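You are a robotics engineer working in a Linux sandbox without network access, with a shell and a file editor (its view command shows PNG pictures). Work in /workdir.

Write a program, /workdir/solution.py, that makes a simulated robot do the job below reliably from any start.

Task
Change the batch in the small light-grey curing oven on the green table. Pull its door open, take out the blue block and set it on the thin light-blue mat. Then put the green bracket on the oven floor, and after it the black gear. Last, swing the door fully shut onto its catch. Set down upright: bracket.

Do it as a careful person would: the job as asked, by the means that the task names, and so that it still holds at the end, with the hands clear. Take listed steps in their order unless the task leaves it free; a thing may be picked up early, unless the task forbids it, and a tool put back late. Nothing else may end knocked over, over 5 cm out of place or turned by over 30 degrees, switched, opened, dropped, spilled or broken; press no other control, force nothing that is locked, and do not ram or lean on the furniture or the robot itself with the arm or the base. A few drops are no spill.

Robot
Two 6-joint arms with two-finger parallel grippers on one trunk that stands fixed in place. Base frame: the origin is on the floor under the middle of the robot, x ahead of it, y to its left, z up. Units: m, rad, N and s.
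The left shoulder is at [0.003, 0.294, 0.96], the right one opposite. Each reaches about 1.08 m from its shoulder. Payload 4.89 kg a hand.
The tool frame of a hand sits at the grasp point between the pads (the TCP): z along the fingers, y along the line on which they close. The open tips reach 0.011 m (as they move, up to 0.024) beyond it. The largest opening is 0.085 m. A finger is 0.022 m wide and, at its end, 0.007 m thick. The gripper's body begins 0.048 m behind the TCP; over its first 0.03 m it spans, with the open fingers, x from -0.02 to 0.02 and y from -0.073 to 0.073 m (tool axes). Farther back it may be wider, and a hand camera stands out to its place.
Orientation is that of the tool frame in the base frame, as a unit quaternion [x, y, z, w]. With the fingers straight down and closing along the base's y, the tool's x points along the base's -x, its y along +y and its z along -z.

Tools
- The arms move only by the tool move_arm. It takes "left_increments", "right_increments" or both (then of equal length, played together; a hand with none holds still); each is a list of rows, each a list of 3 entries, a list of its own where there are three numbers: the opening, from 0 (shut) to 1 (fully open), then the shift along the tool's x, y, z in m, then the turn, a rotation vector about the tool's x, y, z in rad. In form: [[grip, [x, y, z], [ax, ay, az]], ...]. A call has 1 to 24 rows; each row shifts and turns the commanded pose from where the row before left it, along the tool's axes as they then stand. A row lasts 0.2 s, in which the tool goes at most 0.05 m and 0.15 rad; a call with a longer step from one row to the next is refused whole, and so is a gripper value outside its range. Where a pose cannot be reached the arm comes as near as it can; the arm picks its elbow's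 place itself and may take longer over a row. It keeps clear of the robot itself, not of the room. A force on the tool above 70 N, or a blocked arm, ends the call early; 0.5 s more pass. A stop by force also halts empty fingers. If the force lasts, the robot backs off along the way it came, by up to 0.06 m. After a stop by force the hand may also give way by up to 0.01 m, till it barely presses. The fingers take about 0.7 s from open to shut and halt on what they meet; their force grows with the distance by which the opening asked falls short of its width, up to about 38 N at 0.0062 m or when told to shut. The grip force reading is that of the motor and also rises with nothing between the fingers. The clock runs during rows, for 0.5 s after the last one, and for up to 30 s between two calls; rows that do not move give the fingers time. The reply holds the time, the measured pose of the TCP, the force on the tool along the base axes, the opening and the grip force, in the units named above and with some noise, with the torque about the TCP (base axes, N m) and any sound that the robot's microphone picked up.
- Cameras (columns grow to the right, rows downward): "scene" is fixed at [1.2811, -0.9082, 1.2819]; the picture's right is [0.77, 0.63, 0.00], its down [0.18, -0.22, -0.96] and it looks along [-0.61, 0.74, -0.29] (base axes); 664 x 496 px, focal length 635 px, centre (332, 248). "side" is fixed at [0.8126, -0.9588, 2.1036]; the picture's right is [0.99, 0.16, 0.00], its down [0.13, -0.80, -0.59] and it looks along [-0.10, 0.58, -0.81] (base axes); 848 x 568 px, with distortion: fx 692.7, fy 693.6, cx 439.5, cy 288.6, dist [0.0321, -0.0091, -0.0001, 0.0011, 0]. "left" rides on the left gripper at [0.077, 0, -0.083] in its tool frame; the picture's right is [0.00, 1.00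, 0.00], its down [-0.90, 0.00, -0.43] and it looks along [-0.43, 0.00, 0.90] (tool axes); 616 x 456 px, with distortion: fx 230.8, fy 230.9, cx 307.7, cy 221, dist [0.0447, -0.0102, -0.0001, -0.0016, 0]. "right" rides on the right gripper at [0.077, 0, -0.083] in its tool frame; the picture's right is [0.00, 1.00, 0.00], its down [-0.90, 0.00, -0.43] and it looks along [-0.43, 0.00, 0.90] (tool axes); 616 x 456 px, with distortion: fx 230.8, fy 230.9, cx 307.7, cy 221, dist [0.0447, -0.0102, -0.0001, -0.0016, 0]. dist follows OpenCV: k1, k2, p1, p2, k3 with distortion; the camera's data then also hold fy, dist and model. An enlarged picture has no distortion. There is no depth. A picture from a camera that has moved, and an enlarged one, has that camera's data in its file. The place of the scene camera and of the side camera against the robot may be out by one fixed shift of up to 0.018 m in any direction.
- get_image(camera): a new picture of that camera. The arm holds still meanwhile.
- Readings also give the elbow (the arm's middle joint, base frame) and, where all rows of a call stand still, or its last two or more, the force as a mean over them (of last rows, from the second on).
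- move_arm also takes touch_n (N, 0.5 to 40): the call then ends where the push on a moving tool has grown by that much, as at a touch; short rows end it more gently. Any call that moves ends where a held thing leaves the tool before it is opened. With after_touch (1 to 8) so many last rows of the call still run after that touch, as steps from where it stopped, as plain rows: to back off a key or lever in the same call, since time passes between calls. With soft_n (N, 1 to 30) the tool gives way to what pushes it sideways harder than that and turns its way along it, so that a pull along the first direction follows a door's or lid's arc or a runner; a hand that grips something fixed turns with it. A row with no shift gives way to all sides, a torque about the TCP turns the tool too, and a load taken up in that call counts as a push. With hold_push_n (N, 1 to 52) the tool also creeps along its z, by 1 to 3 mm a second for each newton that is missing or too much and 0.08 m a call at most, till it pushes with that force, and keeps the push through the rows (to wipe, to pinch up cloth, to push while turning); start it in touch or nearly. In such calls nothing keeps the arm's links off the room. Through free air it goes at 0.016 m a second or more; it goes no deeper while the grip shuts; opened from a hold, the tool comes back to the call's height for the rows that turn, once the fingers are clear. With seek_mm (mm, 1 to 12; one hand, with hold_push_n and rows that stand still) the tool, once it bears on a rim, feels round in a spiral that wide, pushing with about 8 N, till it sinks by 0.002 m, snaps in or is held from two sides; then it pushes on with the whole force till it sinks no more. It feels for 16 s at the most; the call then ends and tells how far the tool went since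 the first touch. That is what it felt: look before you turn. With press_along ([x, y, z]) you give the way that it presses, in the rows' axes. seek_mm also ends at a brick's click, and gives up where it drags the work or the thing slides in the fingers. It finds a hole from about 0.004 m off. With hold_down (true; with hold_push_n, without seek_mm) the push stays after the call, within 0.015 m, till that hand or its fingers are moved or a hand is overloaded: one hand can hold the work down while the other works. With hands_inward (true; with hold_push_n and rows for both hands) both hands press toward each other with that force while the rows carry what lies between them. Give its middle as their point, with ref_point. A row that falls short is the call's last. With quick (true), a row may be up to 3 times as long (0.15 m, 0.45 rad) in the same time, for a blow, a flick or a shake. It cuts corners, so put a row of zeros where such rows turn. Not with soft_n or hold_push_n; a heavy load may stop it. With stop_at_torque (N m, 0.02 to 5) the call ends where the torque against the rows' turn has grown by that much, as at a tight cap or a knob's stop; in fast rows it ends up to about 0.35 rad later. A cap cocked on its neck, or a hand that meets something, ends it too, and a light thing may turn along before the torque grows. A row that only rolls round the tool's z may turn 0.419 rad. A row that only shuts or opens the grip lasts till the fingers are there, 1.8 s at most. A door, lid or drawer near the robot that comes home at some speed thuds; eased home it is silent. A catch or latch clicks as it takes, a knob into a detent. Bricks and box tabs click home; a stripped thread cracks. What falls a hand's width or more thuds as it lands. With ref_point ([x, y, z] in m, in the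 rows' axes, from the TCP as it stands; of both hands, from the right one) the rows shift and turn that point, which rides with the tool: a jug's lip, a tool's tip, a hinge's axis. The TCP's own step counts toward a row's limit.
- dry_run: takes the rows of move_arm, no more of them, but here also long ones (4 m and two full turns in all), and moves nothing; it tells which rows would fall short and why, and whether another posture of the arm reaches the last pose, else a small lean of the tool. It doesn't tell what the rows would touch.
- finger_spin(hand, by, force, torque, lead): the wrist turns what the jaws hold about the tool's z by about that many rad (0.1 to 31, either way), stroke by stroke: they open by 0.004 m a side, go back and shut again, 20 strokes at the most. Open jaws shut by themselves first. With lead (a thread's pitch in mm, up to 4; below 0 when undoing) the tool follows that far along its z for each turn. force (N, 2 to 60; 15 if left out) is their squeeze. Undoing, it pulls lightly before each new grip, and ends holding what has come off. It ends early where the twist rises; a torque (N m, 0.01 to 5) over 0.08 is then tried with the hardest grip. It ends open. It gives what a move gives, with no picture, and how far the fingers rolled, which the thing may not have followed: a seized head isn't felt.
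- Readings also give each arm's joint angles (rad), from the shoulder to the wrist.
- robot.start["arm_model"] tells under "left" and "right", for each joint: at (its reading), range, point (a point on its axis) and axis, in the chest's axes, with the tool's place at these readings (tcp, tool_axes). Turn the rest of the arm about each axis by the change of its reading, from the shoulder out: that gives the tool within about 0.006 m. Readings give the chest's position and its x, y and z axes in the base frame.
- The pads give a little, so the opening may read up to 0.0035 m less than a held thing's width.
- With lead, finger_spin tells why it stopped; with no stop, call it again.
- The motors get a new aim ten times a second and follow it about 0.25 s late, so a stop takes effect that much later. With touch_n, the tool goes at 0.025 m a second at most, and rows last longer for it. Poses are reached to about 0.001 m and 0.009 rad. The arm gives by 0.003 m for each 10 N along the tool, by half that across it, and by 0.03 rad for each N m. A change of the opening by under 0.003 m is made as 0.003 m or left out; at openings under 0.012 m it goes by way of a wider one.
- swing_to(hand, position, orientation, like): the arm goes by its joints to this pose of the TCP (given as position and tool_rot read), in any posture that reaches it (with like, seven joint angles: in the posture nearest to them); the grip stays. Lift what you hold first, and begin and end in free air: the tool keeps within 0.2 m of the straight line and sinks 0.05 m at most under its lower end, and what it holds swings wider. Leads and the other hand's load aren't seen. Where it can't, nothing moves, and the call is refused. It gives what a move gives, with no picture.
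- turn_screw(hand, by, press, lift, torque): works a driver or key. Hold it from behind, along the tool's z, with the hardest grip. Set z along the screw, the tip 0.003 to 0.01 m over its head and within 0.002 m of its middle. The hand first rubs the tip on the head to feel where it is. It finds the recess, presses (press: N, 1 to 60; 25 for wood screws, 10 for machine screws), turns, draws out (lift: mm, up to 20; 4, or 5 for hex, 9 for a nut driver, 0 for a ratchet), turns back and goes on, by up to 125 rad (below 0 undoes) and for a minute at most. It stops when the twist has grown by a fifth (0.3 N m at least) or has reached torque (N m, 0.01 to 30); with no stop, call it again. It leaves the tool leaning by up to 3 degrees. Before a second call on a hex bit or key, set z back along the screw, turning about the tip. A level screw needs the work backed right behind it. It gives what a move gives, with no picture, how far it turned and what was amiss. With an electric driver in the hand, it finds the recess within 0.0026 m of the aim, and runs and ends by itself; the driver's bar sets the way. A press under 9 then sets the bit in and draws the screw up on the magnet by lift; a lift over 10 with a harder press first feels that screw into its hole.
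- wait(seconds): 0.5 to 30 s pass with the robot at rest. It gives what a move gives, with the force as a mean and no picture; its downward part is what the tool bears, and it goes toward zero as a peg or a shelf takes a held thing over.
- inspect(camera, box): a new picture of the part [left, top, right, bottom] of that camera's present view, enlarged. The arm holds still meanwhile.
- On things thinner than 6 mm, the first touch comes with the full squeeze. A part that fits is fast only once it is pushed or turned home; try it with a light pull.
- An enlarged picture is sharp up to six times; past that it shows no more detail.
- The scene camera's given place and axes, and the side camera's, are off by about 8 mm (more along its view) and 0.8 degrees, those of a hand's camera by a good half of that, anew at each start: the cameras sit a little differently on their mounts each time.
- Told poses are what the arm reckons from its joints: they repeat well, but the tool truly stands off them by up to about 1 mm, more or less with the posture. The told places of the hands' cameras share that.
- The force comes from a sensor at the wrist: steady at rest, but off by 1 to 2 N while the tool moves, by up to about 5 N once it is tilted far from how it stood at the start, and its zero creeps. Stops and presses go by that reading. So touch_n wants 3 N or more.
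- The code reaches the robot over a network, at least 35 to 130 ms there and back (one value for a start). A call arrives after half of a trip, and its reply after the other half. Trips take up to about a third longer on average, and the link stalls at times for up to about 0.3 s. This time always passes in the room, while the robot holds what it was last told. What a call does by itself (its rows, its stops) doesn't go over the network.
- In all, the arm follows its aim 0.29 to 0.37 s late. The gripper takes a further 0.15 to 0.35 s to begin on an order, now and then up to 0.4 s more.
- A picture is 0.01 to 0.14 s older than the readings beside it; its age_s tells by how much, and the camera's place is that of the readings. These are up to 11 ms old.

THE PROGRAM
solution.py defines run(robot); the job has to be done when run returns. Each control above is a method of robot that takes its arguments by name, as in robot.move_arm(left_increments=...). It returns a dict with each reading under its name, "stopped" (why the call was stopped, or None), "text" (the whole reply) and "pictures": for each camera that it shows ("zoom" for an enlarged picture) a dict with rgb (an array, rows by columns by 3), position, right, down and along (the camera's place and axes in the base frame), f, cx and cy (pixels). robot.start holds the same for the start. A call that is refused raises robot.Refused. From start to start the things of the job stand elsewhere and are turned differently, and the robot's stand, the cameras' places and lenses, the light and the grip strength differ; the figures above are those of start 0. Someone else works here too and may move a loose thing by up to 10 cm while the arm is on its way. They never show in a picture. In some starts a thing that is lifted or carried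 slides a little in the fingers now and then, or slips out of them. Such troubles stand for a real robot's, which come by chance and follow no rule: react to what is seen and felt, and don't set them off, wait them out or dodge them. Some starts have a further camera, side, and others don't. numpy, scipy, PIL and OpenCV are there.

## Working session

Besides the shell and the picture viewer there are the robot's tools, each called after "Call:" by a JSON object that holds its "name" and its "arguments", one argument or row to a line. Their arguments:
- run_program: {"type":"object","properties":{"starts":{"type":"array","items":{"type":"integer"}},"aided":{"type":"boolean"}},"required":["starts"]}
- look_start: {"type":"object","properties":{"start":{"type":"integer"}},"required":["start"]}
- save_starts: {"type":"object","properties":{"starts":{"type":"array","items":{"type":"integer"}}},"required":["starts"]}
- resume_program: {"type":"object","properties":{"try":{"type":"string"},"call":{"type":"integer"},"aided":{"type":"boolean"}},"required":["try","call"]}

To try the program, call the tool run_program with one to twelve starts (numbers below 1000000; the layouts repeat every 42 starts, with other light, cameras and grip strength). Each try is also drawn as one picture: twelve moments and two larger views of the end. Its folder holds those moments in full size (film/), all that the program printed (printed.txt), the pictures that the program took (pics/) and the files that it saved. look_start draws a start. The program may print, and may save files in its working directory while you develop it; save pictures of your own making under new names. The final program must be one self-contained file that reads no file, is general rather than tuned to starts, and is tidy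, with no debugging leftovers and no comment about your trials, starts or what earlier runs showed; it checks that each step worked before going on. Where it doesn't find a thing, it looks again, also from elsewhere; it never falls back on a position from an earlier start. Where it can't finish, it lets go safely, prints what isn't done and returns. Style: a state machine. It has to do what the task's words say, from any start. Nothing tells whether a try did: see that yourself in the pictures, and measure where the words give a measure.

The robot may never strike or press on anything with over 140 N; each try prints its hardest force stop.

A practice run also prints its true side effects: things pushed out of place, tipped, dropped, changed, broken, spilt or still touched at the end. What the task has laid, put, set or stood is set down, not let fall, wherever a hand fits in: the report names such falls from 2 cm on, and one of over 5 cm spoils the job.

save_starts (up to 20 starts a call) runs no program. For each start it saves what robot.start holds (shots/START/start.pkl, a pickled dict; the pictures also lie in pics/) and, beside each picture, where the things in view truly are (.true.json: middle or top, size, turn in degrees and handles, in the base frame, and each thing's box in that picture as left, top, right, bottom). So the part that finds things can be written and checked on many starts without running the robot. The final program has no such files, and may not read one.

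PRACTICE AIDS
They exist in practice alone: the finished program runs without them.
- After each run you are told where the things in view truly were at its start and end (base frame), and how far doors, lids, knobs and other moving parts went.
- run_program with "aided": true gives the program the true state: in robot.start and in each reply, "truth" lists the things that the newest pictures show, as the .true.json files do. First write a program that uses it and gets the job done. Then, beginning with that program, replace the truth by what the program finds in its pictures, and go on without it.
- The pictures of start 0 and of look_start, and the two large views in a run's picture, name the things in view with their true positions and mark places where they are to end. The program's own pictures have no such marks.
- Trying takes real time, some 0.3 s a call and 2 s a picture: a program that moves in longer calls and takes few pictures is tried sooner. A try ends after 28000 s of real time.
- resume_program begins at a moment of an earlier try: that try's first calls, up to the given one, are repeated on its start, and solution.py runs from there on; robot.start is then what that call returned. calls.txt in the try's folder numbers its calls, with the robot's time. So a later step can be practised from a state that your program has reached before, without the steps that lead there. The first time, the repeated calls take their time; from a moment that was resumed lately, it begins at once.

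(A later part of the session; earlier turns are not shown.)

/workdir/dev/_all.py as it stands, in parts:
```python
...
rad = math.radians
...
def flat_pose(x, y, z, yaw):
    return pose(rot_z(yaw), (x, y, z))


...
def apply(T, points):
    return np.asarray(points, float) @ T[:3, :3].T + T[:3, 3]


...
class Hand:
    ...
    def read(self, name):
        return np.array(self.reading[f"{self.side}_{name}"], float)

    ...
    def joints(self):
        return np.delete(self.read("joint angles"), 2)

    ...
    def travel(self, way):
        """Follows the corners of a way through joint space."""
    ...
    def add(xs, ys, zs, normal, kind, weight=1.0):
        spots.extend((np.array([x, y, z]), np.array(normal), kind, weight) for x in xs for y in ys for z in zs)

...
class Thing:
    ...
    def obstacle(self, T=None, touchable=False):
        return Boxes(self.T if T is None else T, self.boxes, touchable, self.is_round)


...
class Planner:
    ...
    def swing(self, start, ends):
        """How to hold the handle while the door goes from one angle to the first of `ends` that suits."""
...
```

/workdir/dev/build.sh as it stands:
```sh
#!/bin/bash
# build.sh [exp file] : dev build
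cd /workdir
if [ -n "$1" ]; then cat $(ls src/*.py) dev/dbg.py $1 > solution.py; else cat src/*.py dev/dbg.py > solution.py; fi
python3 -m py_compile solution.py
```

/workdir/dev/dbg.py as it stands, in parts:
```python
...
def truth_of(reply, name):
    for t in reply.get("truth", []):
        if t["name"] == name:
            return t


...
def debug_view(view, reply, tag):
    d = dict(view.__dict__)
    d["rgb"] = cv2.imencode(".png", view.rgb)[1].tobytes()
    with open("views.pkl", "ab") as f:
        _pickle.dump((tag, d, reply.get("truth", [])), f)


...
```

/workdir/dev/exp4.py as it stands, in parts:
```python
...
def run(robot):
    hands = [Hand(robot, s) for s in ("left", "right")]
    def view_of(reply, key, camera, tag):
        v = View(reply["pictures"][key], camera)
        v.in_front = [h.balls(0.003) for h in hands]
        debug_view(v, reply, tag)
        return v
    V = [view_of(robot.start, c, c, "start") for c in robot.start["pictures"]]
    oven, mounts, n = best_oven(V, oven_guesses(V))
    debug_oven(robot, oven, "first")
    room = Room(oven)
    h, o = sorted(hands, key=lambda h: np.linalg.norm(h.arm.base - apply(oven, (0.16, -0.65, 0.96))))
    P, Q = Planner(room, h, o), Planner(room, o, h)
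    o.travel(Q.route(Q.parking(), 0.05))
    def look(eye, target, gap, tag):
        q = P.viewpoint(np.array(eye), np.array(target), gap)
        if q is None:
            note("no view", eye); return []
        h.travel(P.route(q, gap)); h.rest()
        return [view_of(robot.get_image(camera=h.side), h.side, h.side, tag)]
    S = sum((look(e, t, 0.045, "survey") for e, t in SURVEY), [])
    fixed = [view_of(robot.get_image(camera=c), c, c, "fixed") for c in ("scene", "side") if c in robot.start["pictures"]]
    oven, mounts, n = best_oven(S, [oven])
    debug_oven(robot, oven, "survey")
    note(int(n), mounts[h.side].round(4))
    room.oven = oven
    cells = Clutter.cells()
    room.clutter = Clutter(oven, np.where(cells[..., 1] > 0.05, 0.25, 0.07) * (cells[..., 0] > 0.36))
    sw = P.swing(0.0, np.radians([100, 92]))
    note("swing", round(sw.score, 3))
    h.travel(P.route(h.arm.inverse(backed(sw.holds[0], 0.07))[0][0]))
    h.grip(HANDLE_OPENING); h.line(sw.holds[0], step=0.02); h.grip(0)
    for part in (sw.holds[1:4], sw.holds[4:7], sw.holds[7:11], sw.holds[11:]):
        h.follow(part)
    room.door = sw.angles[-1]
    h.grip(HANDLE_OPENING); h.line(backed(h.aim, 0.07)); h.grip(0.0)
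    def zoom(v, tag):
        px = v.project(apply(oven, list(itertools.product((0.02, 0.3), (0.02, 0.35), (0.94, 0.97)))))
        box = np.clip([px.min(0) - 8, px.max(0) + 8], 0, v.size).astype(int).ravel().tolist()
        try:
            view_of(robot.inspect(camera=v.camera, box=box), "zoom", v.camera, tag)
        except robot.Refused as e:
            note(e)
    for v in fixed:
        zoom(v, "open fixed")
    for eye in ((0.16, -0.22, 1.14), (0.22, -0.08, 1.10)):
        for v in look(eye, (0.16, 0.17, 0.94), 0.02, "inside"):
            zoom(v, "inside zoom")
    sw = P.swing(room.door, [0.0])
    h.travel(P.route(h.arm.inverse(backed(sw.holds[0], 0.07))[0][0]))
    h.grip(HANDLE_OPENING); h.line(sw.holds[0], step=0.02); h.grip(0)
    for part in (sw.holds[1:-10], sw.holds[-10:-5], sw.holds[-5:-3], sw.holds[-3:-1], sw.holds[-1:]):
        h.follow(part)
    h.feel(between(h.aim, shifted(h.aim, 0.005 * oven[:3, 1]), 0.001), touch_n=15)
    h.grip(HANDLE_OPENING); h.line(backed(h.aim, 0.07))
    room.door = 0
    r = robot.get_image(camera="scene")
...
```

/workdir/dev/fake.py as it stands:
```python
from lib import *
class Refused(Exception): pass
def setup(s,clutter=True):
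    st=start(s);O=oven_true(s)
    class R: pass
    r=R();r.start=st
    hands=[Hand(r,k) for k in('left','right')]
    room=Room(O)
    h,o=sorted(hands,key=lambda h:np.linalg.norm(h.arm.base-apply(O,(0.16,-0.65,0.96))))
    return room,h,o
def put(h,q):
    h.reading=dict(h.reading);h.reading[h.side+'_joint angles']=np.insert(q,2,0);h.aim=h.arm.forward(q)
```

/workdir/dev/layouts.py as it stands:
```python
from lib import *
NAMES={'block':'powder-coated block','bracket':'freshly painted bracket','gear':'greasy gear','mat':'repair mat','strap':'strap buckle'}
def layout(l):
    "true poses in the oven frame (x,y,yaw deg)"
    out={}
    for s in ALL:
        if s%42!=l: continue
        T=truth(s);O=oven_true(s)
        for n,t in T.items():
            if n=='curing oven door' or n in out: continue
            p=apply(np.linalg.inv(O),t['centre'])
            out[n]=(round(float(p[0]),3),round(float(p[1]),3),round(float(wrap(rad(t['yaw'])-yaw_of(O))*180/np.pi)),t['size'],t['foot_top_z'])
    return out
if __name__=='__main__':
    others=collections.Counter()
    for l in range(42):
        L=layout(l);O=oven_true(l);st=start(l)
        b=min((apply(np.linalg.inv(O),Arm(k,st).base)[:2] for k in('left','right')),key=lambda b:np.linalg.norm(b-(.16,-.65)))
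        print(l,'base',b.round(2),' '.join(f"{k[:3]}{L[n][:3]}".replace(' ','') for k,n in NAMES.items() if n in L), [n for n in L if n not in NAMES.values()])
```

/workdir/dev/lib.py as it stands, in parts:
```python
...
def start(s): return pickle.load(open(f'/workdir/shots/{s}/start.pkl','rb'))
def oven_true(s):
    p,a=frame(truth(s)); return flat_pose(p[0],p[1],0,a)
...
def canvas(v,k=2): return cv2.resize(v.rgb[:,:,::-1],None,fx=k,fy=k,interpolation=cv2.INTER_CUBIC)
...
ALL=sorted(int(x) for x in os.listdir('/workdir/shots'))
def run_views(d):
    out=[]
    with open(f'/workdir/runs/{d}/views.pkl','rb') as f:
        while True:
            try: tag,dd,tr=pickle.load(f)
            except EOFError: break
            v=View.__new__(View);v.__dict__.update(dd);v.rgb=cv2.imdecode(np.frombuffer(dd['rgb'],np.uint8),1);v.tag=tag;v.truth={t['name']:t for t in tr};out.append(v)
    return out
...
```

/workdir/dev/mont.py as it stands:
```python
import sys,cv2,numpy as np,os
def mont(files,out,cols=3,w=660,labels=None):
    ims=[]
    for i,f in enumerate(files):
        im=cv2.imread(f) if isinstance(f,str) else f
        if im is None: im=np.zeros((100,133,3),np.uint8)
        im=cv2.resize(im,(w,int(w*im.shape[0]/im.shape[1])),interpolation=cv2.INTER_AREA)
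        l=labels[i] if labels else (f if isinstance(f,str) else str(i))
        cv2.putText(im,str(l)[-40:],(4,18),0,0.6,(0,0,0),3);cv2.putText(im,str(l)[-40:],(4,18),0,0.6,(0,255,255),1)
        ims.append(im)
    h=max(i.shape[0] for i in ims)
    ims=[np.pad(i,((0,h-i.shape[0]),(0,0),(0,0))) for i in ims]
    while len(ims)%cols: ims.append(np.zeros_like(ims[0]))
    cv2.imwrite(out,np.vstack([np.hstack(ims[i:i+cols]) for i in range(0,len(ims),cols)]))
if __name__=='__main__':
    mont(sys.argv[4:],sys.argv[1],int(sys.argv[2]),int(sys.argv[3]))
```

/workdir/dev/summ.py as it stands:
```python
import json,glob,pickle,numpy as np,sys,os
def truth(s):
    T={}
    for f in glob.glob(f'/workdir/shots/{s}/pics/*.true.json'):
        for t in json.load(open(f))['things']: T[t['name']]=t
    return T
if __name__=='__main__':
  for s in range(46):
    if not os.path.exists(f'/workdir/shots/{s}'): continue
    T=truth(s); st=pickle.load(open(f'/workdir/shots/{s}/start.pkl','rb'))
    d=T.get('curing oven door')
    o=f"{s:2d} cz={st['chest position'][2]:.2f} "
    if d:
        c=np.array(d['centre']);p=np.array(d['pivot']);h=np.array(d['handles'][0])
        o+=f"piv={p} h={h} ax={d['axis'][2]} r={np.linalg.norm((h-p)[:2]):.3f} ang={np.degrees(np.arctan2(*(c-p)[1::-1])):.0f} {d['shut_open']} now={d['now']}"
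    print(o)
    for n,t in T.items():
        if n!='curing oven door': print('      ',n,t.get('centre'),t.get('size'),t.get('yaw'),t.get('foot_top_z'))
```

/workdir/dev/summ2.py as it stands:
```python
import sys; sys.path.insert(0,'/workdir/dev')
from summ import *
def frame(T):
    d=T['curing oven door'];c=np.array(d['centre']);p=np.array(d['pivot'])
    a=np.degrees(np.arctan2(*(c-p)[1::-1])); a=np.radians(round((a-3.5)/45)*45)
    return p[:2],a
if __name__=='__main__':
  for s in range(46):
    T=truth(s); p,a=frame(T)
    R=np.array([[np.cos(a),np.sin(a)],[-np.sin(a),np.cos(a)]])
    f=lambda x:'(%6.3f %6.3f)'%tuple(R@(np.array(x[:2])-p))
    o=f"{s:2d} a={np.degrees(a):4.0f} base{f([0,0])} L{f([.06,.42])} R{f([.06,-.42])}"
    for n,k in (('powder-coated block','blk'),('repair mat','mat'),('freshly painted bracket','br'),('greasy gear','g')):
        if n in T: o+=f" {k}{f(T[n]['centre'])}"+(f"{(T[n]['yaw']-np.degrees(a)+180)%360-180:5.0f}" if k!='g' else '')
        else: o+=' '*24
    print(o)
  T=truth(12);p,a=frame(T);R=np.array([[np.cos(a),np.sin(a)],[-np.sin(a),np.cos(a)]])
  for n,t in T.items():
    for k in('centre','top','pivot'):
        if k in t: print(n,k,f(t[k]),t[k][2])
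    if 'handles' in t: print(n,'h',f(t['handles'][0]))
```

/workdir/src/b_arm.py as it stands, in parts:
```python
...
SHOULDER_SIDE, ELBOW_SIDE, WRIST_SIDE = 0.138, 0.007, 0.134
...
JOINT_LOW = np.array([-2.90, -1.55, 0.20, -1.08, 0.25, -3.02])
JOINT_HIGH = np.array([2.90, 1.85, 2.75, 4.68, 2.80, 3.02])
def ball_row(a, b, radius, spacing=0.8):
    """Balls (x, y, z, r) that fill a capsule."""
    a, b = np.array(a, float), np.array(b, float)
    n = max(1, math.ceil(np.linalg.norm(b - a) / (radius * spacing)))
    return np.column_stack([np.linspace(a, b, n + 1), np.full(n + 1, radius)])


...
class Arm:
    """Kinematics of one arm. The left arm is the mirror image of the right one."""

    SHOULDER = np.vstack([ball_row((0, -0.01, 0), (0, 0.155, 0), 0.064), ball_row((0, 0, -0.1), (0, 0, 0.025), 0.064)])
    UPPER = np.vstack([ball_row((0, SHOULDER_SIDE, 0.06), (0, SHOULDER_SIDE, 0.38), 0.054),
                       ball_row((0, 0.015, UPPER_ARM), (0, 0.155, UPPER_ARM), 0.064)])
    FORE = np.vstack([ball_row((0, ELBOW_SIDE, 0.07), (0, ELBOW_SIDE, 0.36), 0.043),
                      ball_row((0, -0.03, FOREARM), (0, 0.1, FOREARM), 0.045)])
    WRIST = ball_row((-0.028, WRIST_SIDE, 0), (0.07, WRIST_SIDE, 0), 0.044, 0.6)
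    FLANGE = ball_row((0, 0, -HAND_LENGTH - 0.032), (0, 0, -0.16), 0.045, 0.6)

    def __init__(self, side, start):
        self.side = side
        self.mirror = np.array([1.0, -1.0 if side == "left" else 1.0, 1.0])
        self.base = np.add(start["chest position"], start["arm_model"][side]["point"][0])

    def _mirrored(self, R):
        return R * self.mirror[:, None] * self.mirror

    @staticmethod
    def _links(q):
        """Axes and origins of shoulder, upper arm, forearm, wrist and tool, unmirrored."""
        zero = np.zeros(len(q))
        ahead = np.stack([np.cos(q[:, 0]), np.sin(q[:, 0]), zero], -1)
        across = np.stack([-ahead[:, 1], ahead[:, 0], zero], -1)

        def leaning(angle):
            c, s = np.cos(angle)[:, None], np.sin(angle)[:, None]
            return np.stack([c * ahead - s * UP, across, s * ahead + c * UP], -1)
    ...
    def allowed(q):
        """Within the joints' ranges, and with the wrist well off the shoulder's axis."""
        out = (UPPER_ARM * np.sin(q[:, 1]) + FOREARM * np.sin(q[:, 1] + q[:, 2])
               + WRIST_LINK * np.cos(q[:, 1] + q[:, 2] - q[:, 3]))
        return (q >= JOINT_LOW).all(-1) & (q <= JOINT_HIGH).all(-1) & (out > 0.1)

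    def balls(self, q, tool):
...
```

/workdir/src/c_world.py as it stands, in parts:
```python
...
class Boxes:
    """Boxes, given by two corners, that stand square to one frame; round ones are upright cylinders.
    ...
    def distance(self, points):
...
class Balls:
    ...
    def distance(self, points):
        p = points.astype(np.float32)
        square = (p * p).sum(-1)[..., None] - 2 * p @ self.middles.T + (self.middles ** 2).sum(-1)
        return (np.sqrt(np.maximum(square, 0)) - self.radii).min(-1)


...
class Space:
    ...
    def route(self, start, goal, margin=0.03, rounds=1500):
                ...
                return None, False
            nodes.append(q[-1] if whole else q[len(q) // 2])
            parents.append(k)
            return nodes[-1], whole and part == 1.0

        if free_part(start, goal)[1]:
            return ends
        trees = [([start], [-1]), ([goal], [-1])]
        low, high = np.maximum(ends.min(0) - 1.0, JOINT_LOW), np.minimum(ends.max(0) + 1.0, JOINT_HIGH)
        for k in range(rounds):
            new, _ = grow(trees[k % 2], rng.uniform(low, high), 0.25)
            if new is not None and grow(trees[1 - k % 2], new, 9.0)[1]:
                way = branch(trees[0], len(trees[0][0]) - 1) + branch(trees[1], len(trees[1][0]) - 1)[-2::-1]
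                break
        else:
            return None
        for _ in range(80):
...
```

```bash
cd /workdir/dev; sed -i "s/if n=='curing oven door' or n in out: continue/if 'yaw' not in t or n in out: continue/" layouts.py; python3 layouts.py | sed "s/'//g"; python3 - <<'E'
from layouts import *
seen={}
for s in ALL:
    for n,t in truth(s).items():
        if n not in NAMES.values() and n!='curing oven door':
            p=apply(np.linalg.inv(oven_true(s)),t.get('centre',t.get('top')))
            seen.setdefault(n,[]).append(p)
            last=t
            seen[n+' ex']=[t]
for n,v in seen.items():
    if n.endswith(' ex'): print(n,{k:x for k,x in v[0].items() if k in('size','moves','foot_top_z')})
    else: v=np.array(v);print(n,len(v),v.min(0).round(2),v.max(0).round(2))
E
```

```text
0 base [ 0.06 -0.77] blo(0.083,0.12,162) bra(0.782,-0.182,-90) gea(0.429,-0.142,6) mat(0.163,-0.216,-83) str(0.233,-0.223,-75) []
curing oven dial 27 [0.35 0.01 1.03] [0.35 0.01 1.03]
curing oven dial ex {'moves': 'turns'}
wooden box corner 12 [ 0.45 -0.05  0.94] [ 0.63 -0.05  0.94]
wooden box corner ex {'size': [0.12, 0.08, 0.07], 'foot_top_z': [0.9, 0.97]}
floor of the curing oven 10 [0.16 0.16 0.94] [0.16 0.16 0.94]
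floor of the curing oven ex {'size': [0.22, 0.22]}
assembly table left top drawer 5 [ 0.3  -0.11  0.79] [ 0.3  -0.11  0.79]
assembly table left top drawer ex {'moves': 'slides'}
cable joint clamped in its holder 1 [ 0.78 -0.07  0.92] [ 0.78 -0.07  0.92]
cable joint clamped in its holder ex {'size': [0.14, 0.05, 0.046], 'foot_top_z': [0.9, 0.946]}Traceback (most recent call last):
  File "/workdir/dev/layouts.py", line 17, in <module>
    L=layout(l);O=oven_true(l);st=start(l)
  File "/workdir/dev/layouts.py", line 11, in layout
    p=apply(np.linalg.inv(O),t['centre'])
                             ~^^^^^^^^^^
KeyError: 'centre'
```

```bash
cd /workdir/dev; sed -i "s/if 'yaw' not in t or n in out: continue/if 'yaw' not in t or 'centre' not in t or n in out: continue/" layouts.py; python3 layouts.py | sed "s/'//g; s/wooden box corner/W/; s/cable joint clamped in its holder/C/"
```

```text
0 base [ 0.06 -0.77] blo(0.083,0.12,162) bra(0.782,-0.182,-90) gea(0.429,-0.142,6) mat(0.163,-0.216,-83) str(0.233,-0.223,-75) []
1 base [ 0.01 -0.87] bra(0.394,-0.221,102) gea(0.508,-0.262,-167) mat(0.14,-0.178,93) str(0.071,-0.167,101) []
2 base [ 0.06 -0.67] blo(0.16,0.272,-49) bra(0.458,-0.201,62) gea(0.448,0.052,90) mat(0.112,-0.18,-180) str(0.097,-0.248,-172) [W]
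3 base [ 0.05 -0.86] blo(0.175,0.111,-104) bra(0.565,-0.207,-82) gea(0.461,-0.256,125) mat(0.201,-0.177,-81) []
4 base [ 0.06 -0.72] blo(0.081,0.242,-42) bra(0.561,-0.281,-172) gea(0.628,-0.195,-59) mat(0.246,-0.165,-72) str(0.316,-0.158,-64) []
5 base [ 0.01 -0.87] blo(0.241,0.078,-133) bra(0.443,-0.226,134) gea(0.452,-0.111,2) mat(0.248,-0.18,-180) str(0.233,-0.249,-172) []
6 base [ 0.06 -0.82] blo(0.243,0.128,-124) bra(0.598,-0.174,-175) gea(0.375,-0.198,133) mat(0.124,-0.188,106) str(0.054,-0.193,114) []
7 base [ 0.07 -0.53] blo(0.191,0.185,-25) bra(0.359,-0.28,-115) gea(0.264,-0.131,-114) mat(0.089,-0.181,-180) str(0.074,-0.249,-172) []
8 base [ 0.01 -0.87] blo(0.059,0.076,-110) bra(0.438,-0.174,52) gea(0.257,-0.283,-8) mat(0.07,-0.18,-180) str(0.055,-0.249,-172) []
9 base [ 0.06 -0.72] blo(0.186,0.251,-69) bra(0.561,-0.189,86) gea(0.298,-0.24,177) mat(0.063,-0.18,-180) str(0.048,-0.249,-172) [W]
10 base [ 0.01 -0.87] blo(0.221,0.074,136) bra(0.571,-0.26,115) gea(0.431,-0.267,-8) mat(0.15,-0.178,105) str(0.078,-0.182,113) []
11 base [ 0.01 -0.72] blo(0.175,0.09,33) bra(0.765,-0.205,15) gea(0.445,-0.057,-43) mat(0.202,-0.213,-89) str(0.271,-0.227,-81) []
12 base [ 0.07 -0.63] blo(0.252,0.168,73) bra(0.34,-0.152,146) gea(0.578,-0.226,81) mat(0.094,-0.18,-180) str(0.08,-0.248,-172) [W]
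13 base [ 0.01 -0.77] blo(0.232,0.215,-19) bra(0.578,-0.284,35) gea(0.736,-0.186,-166) mat(0.209,-0.177,78) str(0.145,-0.148,86) []
14 base [ 0.06 -0.63] blo(0.194,0.181,41) bra(0.728,-0.205,-75) gea(0.426,-0.229,46) mat(0.238,-0.18,-180) str(0.223,-0.248,-172) []
15 base [ 0.01 -0.77] blo(0.162,0.238,-156) bra(0.583,-0.191,-140) gea(0.699,-0.202,-161) mat(0.161,-0.182,103) str(0.091,-0.182,111) []
16 base [ 0.21 -0.58] blo(0.08,0.179,67) bra(0.286,-0.245,82) gea(0.388,-0.066,-153) mat(0.124,-0.18,-180) str(0.11,-0.248,-172) []
17 base [ 0.01 -0.73] blo(0.254,0.199,61) bra(0.412,-0.171,98) gea(0.576,-0.185,-93) mat(0.159,-0.18,-180) str(0.144,-0.249,-172) [W]
18 base [ 0.06 -0.77] blo(0.212,0.231,127) bra(0.544,-0.174,138) gea(0.315,-0.198,-64) mat(0.086,-0.18,-180) str(0.071,-0.247,-172) [W]
19 base [ 0.06 -0.72] blo(0.107,0.276,114) bra(0.575,-0.244,-122) gea(0.489,0.071,-1) mat(0.138,-0.18,78) str(0.074,-0.151,86) []
20 base [ 0.06 -0.72] blo(0.247,0.233,-65) bra(0.464,-0.232,39) gea(0.504,-0.013,6) mat(0.227,-0.18,-180) str(0.212,-0.249,-172) []
21 base [-0.05 -0.86] bra(0.425,-0.265,103) gea(0.547,-0.252,-8) mat(0.124,-0.176,82) str(0.058,-0.151,90) []
22 base [ 0.01 -0.77] blo(0.23,0.146,96) bra(0.36,-0.247,63) gea(0.261,-0.165,123) mat(0.093,-0.18,-180) str(0.077,-0.248,-172) []
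23 base [ 0.06 -0.82] blo(0.202,0.085,-56) bra(0.351,-0.199,-20) gea(0.52,-0.25,156) mat(0.11,-0.18,-180) str(0.094,-0.248,-172) []
24 base [ 0.01 -0.67] blo(0.124,0.211,-68) bra(0.537,-0.185,-147) gea(0.39,-0.096,-121) mat(0.153,-0.181,-180) str(0.138,-0.248,-172) []
25 base [-0.04 -0.82] blo(0.203,0.214,-1) bra(0.497,-0.21,-12) gea(0.353,-0.269,-156) mat(0.148,-0.18,-180) str(0.132,-0.248,-172) []
26 base [-0.05 -0.86] blo(0.193,0.205,48) bra(0.42,-0.295,7) gea(0.522,-0.277,75) mat(0.15,-0.182,86) str(0.082,-0.162,94) []
27 base [ 0.06 -0.72] blo(0.099,0.229,4) bra(0.607,-0.231,1) gea(0.537,-0.145,-45) mat(0.165,-0.187,86) str(0.098,-0.167,94) []
28 base [ 0.15 -0.86] blo(0.096,0.103,-18) bra(0.618,-0.207,159) gea(0.329,-0.242,166) mat(0.077,-0.18,-180) str(0.062,-0.248,-172) []
29 base [-0.04 -0.82] blo(0.083,0.218,-24) bra(0.745,-0.2,149) gea(0.537,-0.179,-150) mat(0.196,-0.214,-96) str(0.263,-0.236,-88) []
30 base [-0.04 -0.82] blo(0.141,0.263,160) bra(0.486,-0.216,-52) gea(0.383,-0.187,-82) mat(0.066,-0.18,-180) str(0.05,-0.248,-172) []
31 base [ 0.06 -0.72] blo(0.209,0.194,90) bra(0.501,-0.205,62) gea(0.457,0.055,-26) mat(0.149,-0.173,85) str(0.082,-0.151,93) []
32 base [ 0.3  -0.81] blo(0.187,0.114,-153) bra(0.646,-0.246,179) gea(0.651,-0.143,-93) mat(0.132,-0.201,87) str(0.064,-0.182,95) [C, W]
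33 base [ 0.06 -0.72] blo(0.176,0.257,174) bra(0.457,-0.158,105) gea(0.548,-0.233,-59) mat(0.175,-0.217,-90) str(0.244,-0.233,-82) []
34 base [ 0.14 -0.61] blo(0.19,0.166,-154) bra(0.286,-0.246,-114) gea(0.563,-0.268,-150) mat(0.106,-0.18,-180) str(0.091,-0.248,-172) [W]
35 base [ 0.05 -0.86] blo(0.207,0.091,36) bra(0.391,-0.237,81) gea(0.52,-0.267,156) mat(0.125,-0.169,75) str(0.062,-0.137,83) []
36 base [ 0.11 -0.68] blo(0.12,0.198,14) bra(0.538,-0.186,-134) gea(0.377,-0.033,54) mat(0.185,-0.175,-112) str(0.243,-0.214,-104) []
37 base [-0.09 -0.77] blo(0.107,0.241,38) bra(0.499,-0.274,-32) gea(0.594,-0.177,-80) mat(0.198,-0.191,98) str(0.127,-0.185,106) []
38 base [ 0.05 -0.86] bra(0.663,-0.275,-155) gea(0.68,-0.144,9) mat(0.223,-0.165,-72) str(0.293,-0.158,-64) []
39 base [ 0.16 -0.63] blo(0.141,0.195,24) bra(0.573,-0.224,-94) gea(0.478,-0.219,-121) mat(0.165,-0.183,-95) str(0.231,-0.204,-87) []
40 base [ 0.01 -0.87] blo(0.232,0.095,-91) bra(0.417,-0.286,10) gea(0.604,-0.236,-9) mat(0.134,-0.181,-180) str(0.12,-0.248,-172) []
41 base [ 0.06 -0.82] blo(0.155,0.097,137) bra(0.556,-0.226,-124) gea(0.39,-0.172,47) mat(0.156,-0.18,-180) str(0.141,-0.248,-172) []
```

```bash
cd /workdir/dev; python3 - <<'E'
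from lib import *
ims=[]
for d in ('012_start19','012_start16'):
    V=run_views(d)
    L=[canvas(v,1) for v in V if v.tag=='survey']
    ims+=L+[canvas([v for v in V if v.tag=='inside'][0],1)]
mont(ims,'m1.png',4,480)
E
```

```text
(no output)
```

View /workdir/dev/m1.png

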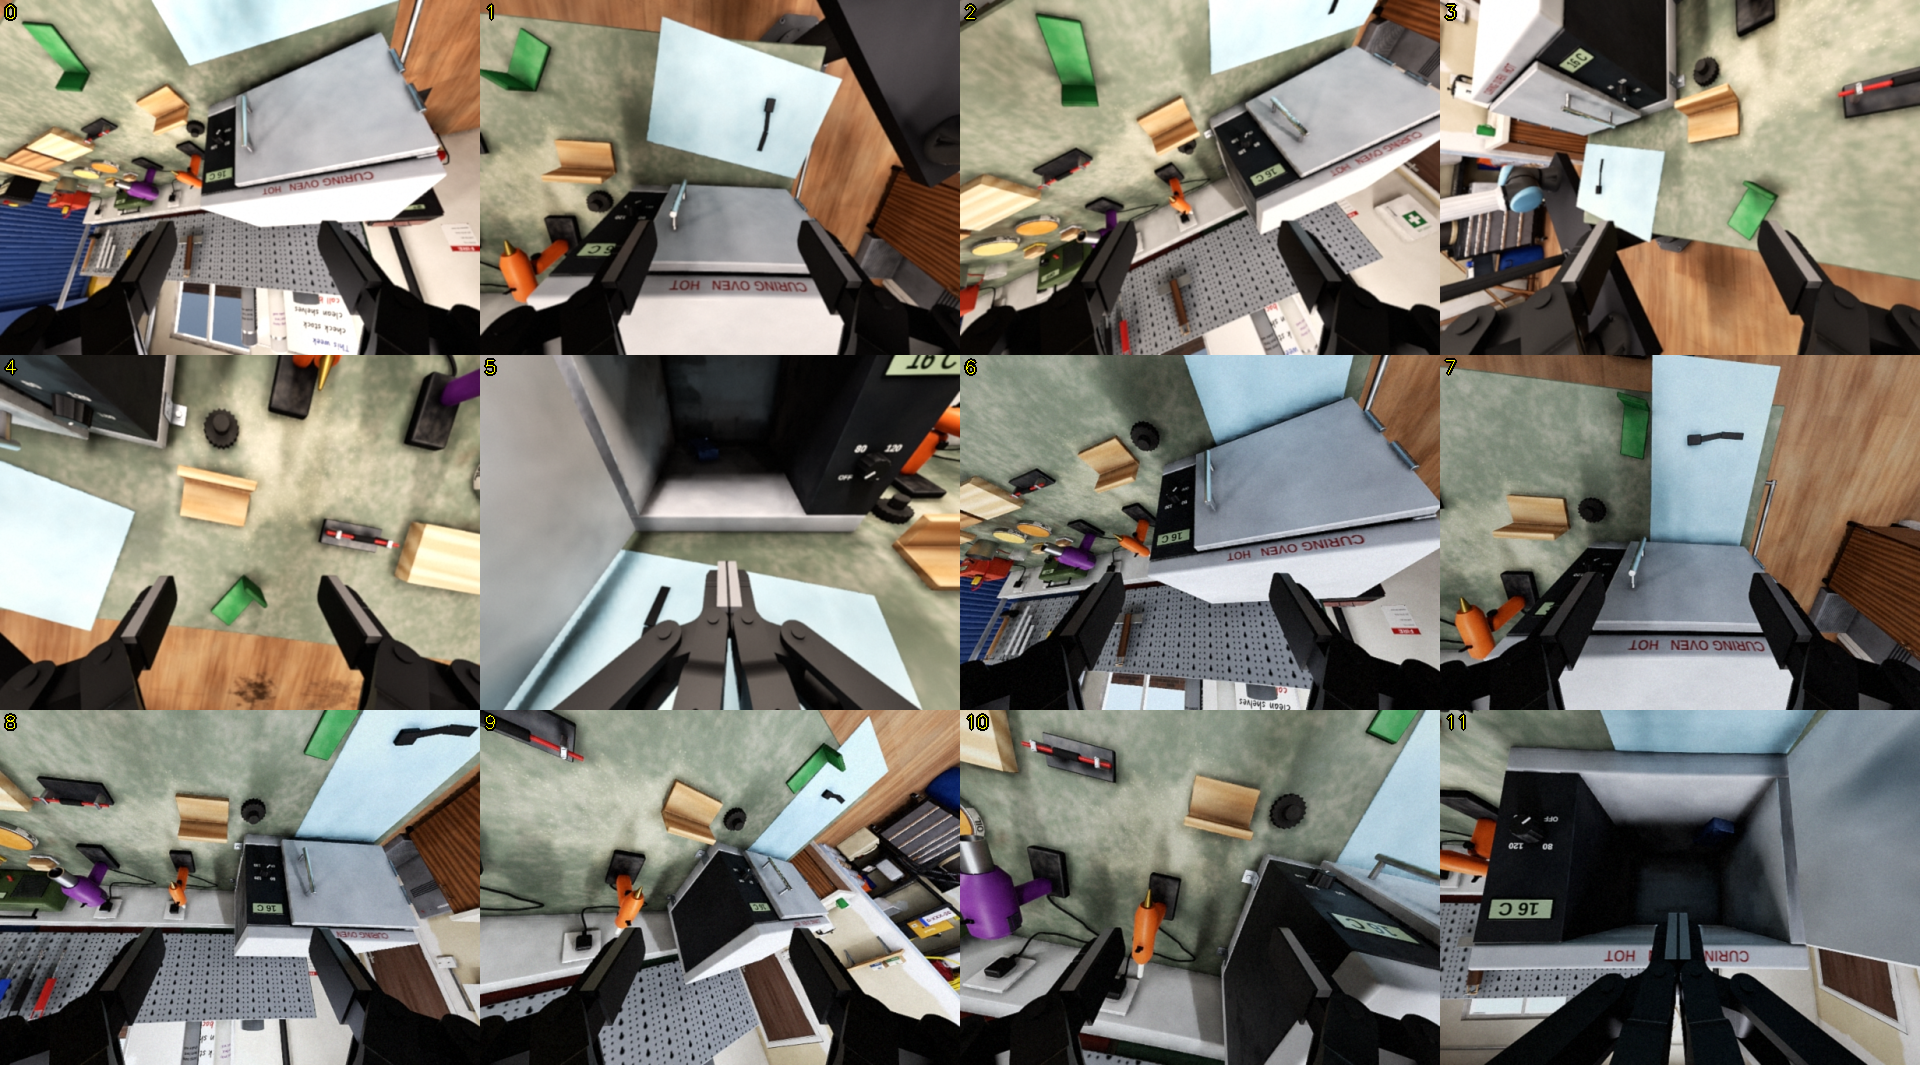

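```bash
cd /workdir; python3 - <<'E'
import re
p='src/b_arm.py';s=open(p).read()
s=s.replace('''        self.base = np.add(start["chest position"], start["arm_model"][side]["point"][0])
''','''        self.base = np.add(start["chest position"], start["arm_model"][side]["point"][0])
        self.low, self.high = JOINT_LOW.copy(), JOINT_HIGH.copy()
''')
s=s.replace('''    @staticmethod
    def allowed(q):''','''    def allowed(self, q):''')
s=s.replace('''        return (q >= JOINT_LOW).all(-1) & (q <= JOINT_HIGH).all(-1) & (out > 0.1)
''','''        return (q >= self.low).all(-1) & (q <= self.high).all(-1) & (out > 0.1)

    def spare(self, obstacles, now):
        """Narrows the first joint's range round `now`: the shoulder's housing hangs as low as the table's top."""
        q = np.zeros((291, 6))
        q[:, 0] = np.linspace(JOINT_LOW[0], JOINT_HIGH[0], len(q))
        outline = (self.HOUSING @ self._links(q)[0][0].transpose(0, 2, 1)) * self.mirror + self.base
        blocked = q[np.min([obstacle.distance(outline).min(1) for obstacle in obstacles], 0) < 0.003, 0]
        self.low[0] = min(now, blocked[blocked < now].max(initial=JOINT_LOW[0]))
        self.high[0] = max(now, blocked[blocked >= now].min(initial=JOINT_HIGH[0]))
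''')
s=s.replace('''    UPPER = np.vstack([ball_row((0, SHOULDER_SIDE, 0.06)''','''    HOUSING = np.array(list(itertools.product(np.linspace(-0.049, 0.049, 9), np.linspace(0.07, 0.205, 16), [-0.06])))
    UPPER = np.vstack([ball_row((0, SHOULDER_SIDE, 0.06)''')
open(p,'w').write(s)
p='src/c_world.py';s=open(p).read()
s=s.replace("np.maximum(ends.min(0) - 1.0, JOINT_LOW), np.minimum(ends.max(0) + 1.0, JOINT_HIGH)","np.maximum(ends.min(0) - 1.0, self.arm.low), np.minimum(ends.max(0) + 1.0, self.arm.high)")
open(p,'w').write(s)
E
cd dev; python3 - <<'E'
from fake import *
from layouts import *
for l in range(42):
    room,h,o=setup(l);L=layout(l);x,y,a=L['repair mat'][:3]
    mat=Boxes(room.oven@flat_pose(x,y,0,rad(a)),[((-.125,-.2,.88),(.125,.2,.91))])
    bench=Boxes(room.oven,[((-.14,-.317,0),(2.4,.6,.91))])
    pess=Boxes(room.oven,[((-.14,-.40,0),(2.4,.6,.91))])
    r=[]
    for hh in (h,o):
        for ob in ([mat,bench],[pess]):
            hh.arm.spare(ob,hh.joints()[0]);r.append((hh.arm.low[0].round(2),hh.arm.high[0].round(2)))
    if np.abs(r).min()<2.85: print(l,h.side,h.joints()[0],np.array(r).tolist())
E
```

```text
7 right -0.658 [[-1.46, 2.9], [-1.22, 2.78], [-2.9, 2.9], [-2.9, 2.9]]
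16 left -0.532 [[-1.94, 2.9], [-1.56, 2.9], [-2.9, 2.9], [-2.9, 2.9]]
34 right -0.372 [[-2.9, 2.9], [-1.16, 2.9], [-2.9, 2.9], [-2.9, 2.9]]
```

```bash
cd /workdir; python3 - <<'E'
s=open('dev/exp4.py').read()
s=s.replace('''    o.travel(Q.route''','''    m = truth_of(robot.start, "repair mat")
    h.arm.spare([Boxes(flat_pose(*m["centre"][:2], 0, rad(m["yaw"])), [((-.125, -.2, .88), (.125, .2, .91))])], h.joints()[0])
    o.travel(Q.route''')
s=s.replace('''    sw = P.swing(0.0''','''    for name in ("freshly painted bracket", "greasy gear"):
        t = next((truth_of(r, name) for r in replies if truth_of(r, name)), None)
        if t:
            p = apply(np.linalg.inv(oven), t["centre"])
            look(p + (0, -0.06, 0.26), p, 0.03, "close")
    sw = P.swing(0.0''')
s=s.replace('''        debug_view(v, reply, tag)''','''        debug_view(v, reply, tag)
        replies.append(reply)''').replace("    def view_of(","    replies = []\n    def view_of(")
s=s.split("    sw = P.swing(room.door, [0.0])")[0]
s=s.replace('''    for v in fixed:
        zoom(v, "open fixed")
''','''    for v in fixed:
        view_of(robot.get_image(camera=v.camera), v.camera, v.camera, "open fixed")
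''')
open('dev/exp6.py','w').write(s)
E
dev/build.sh dev/exp6.py
```

```text
(no output)
```

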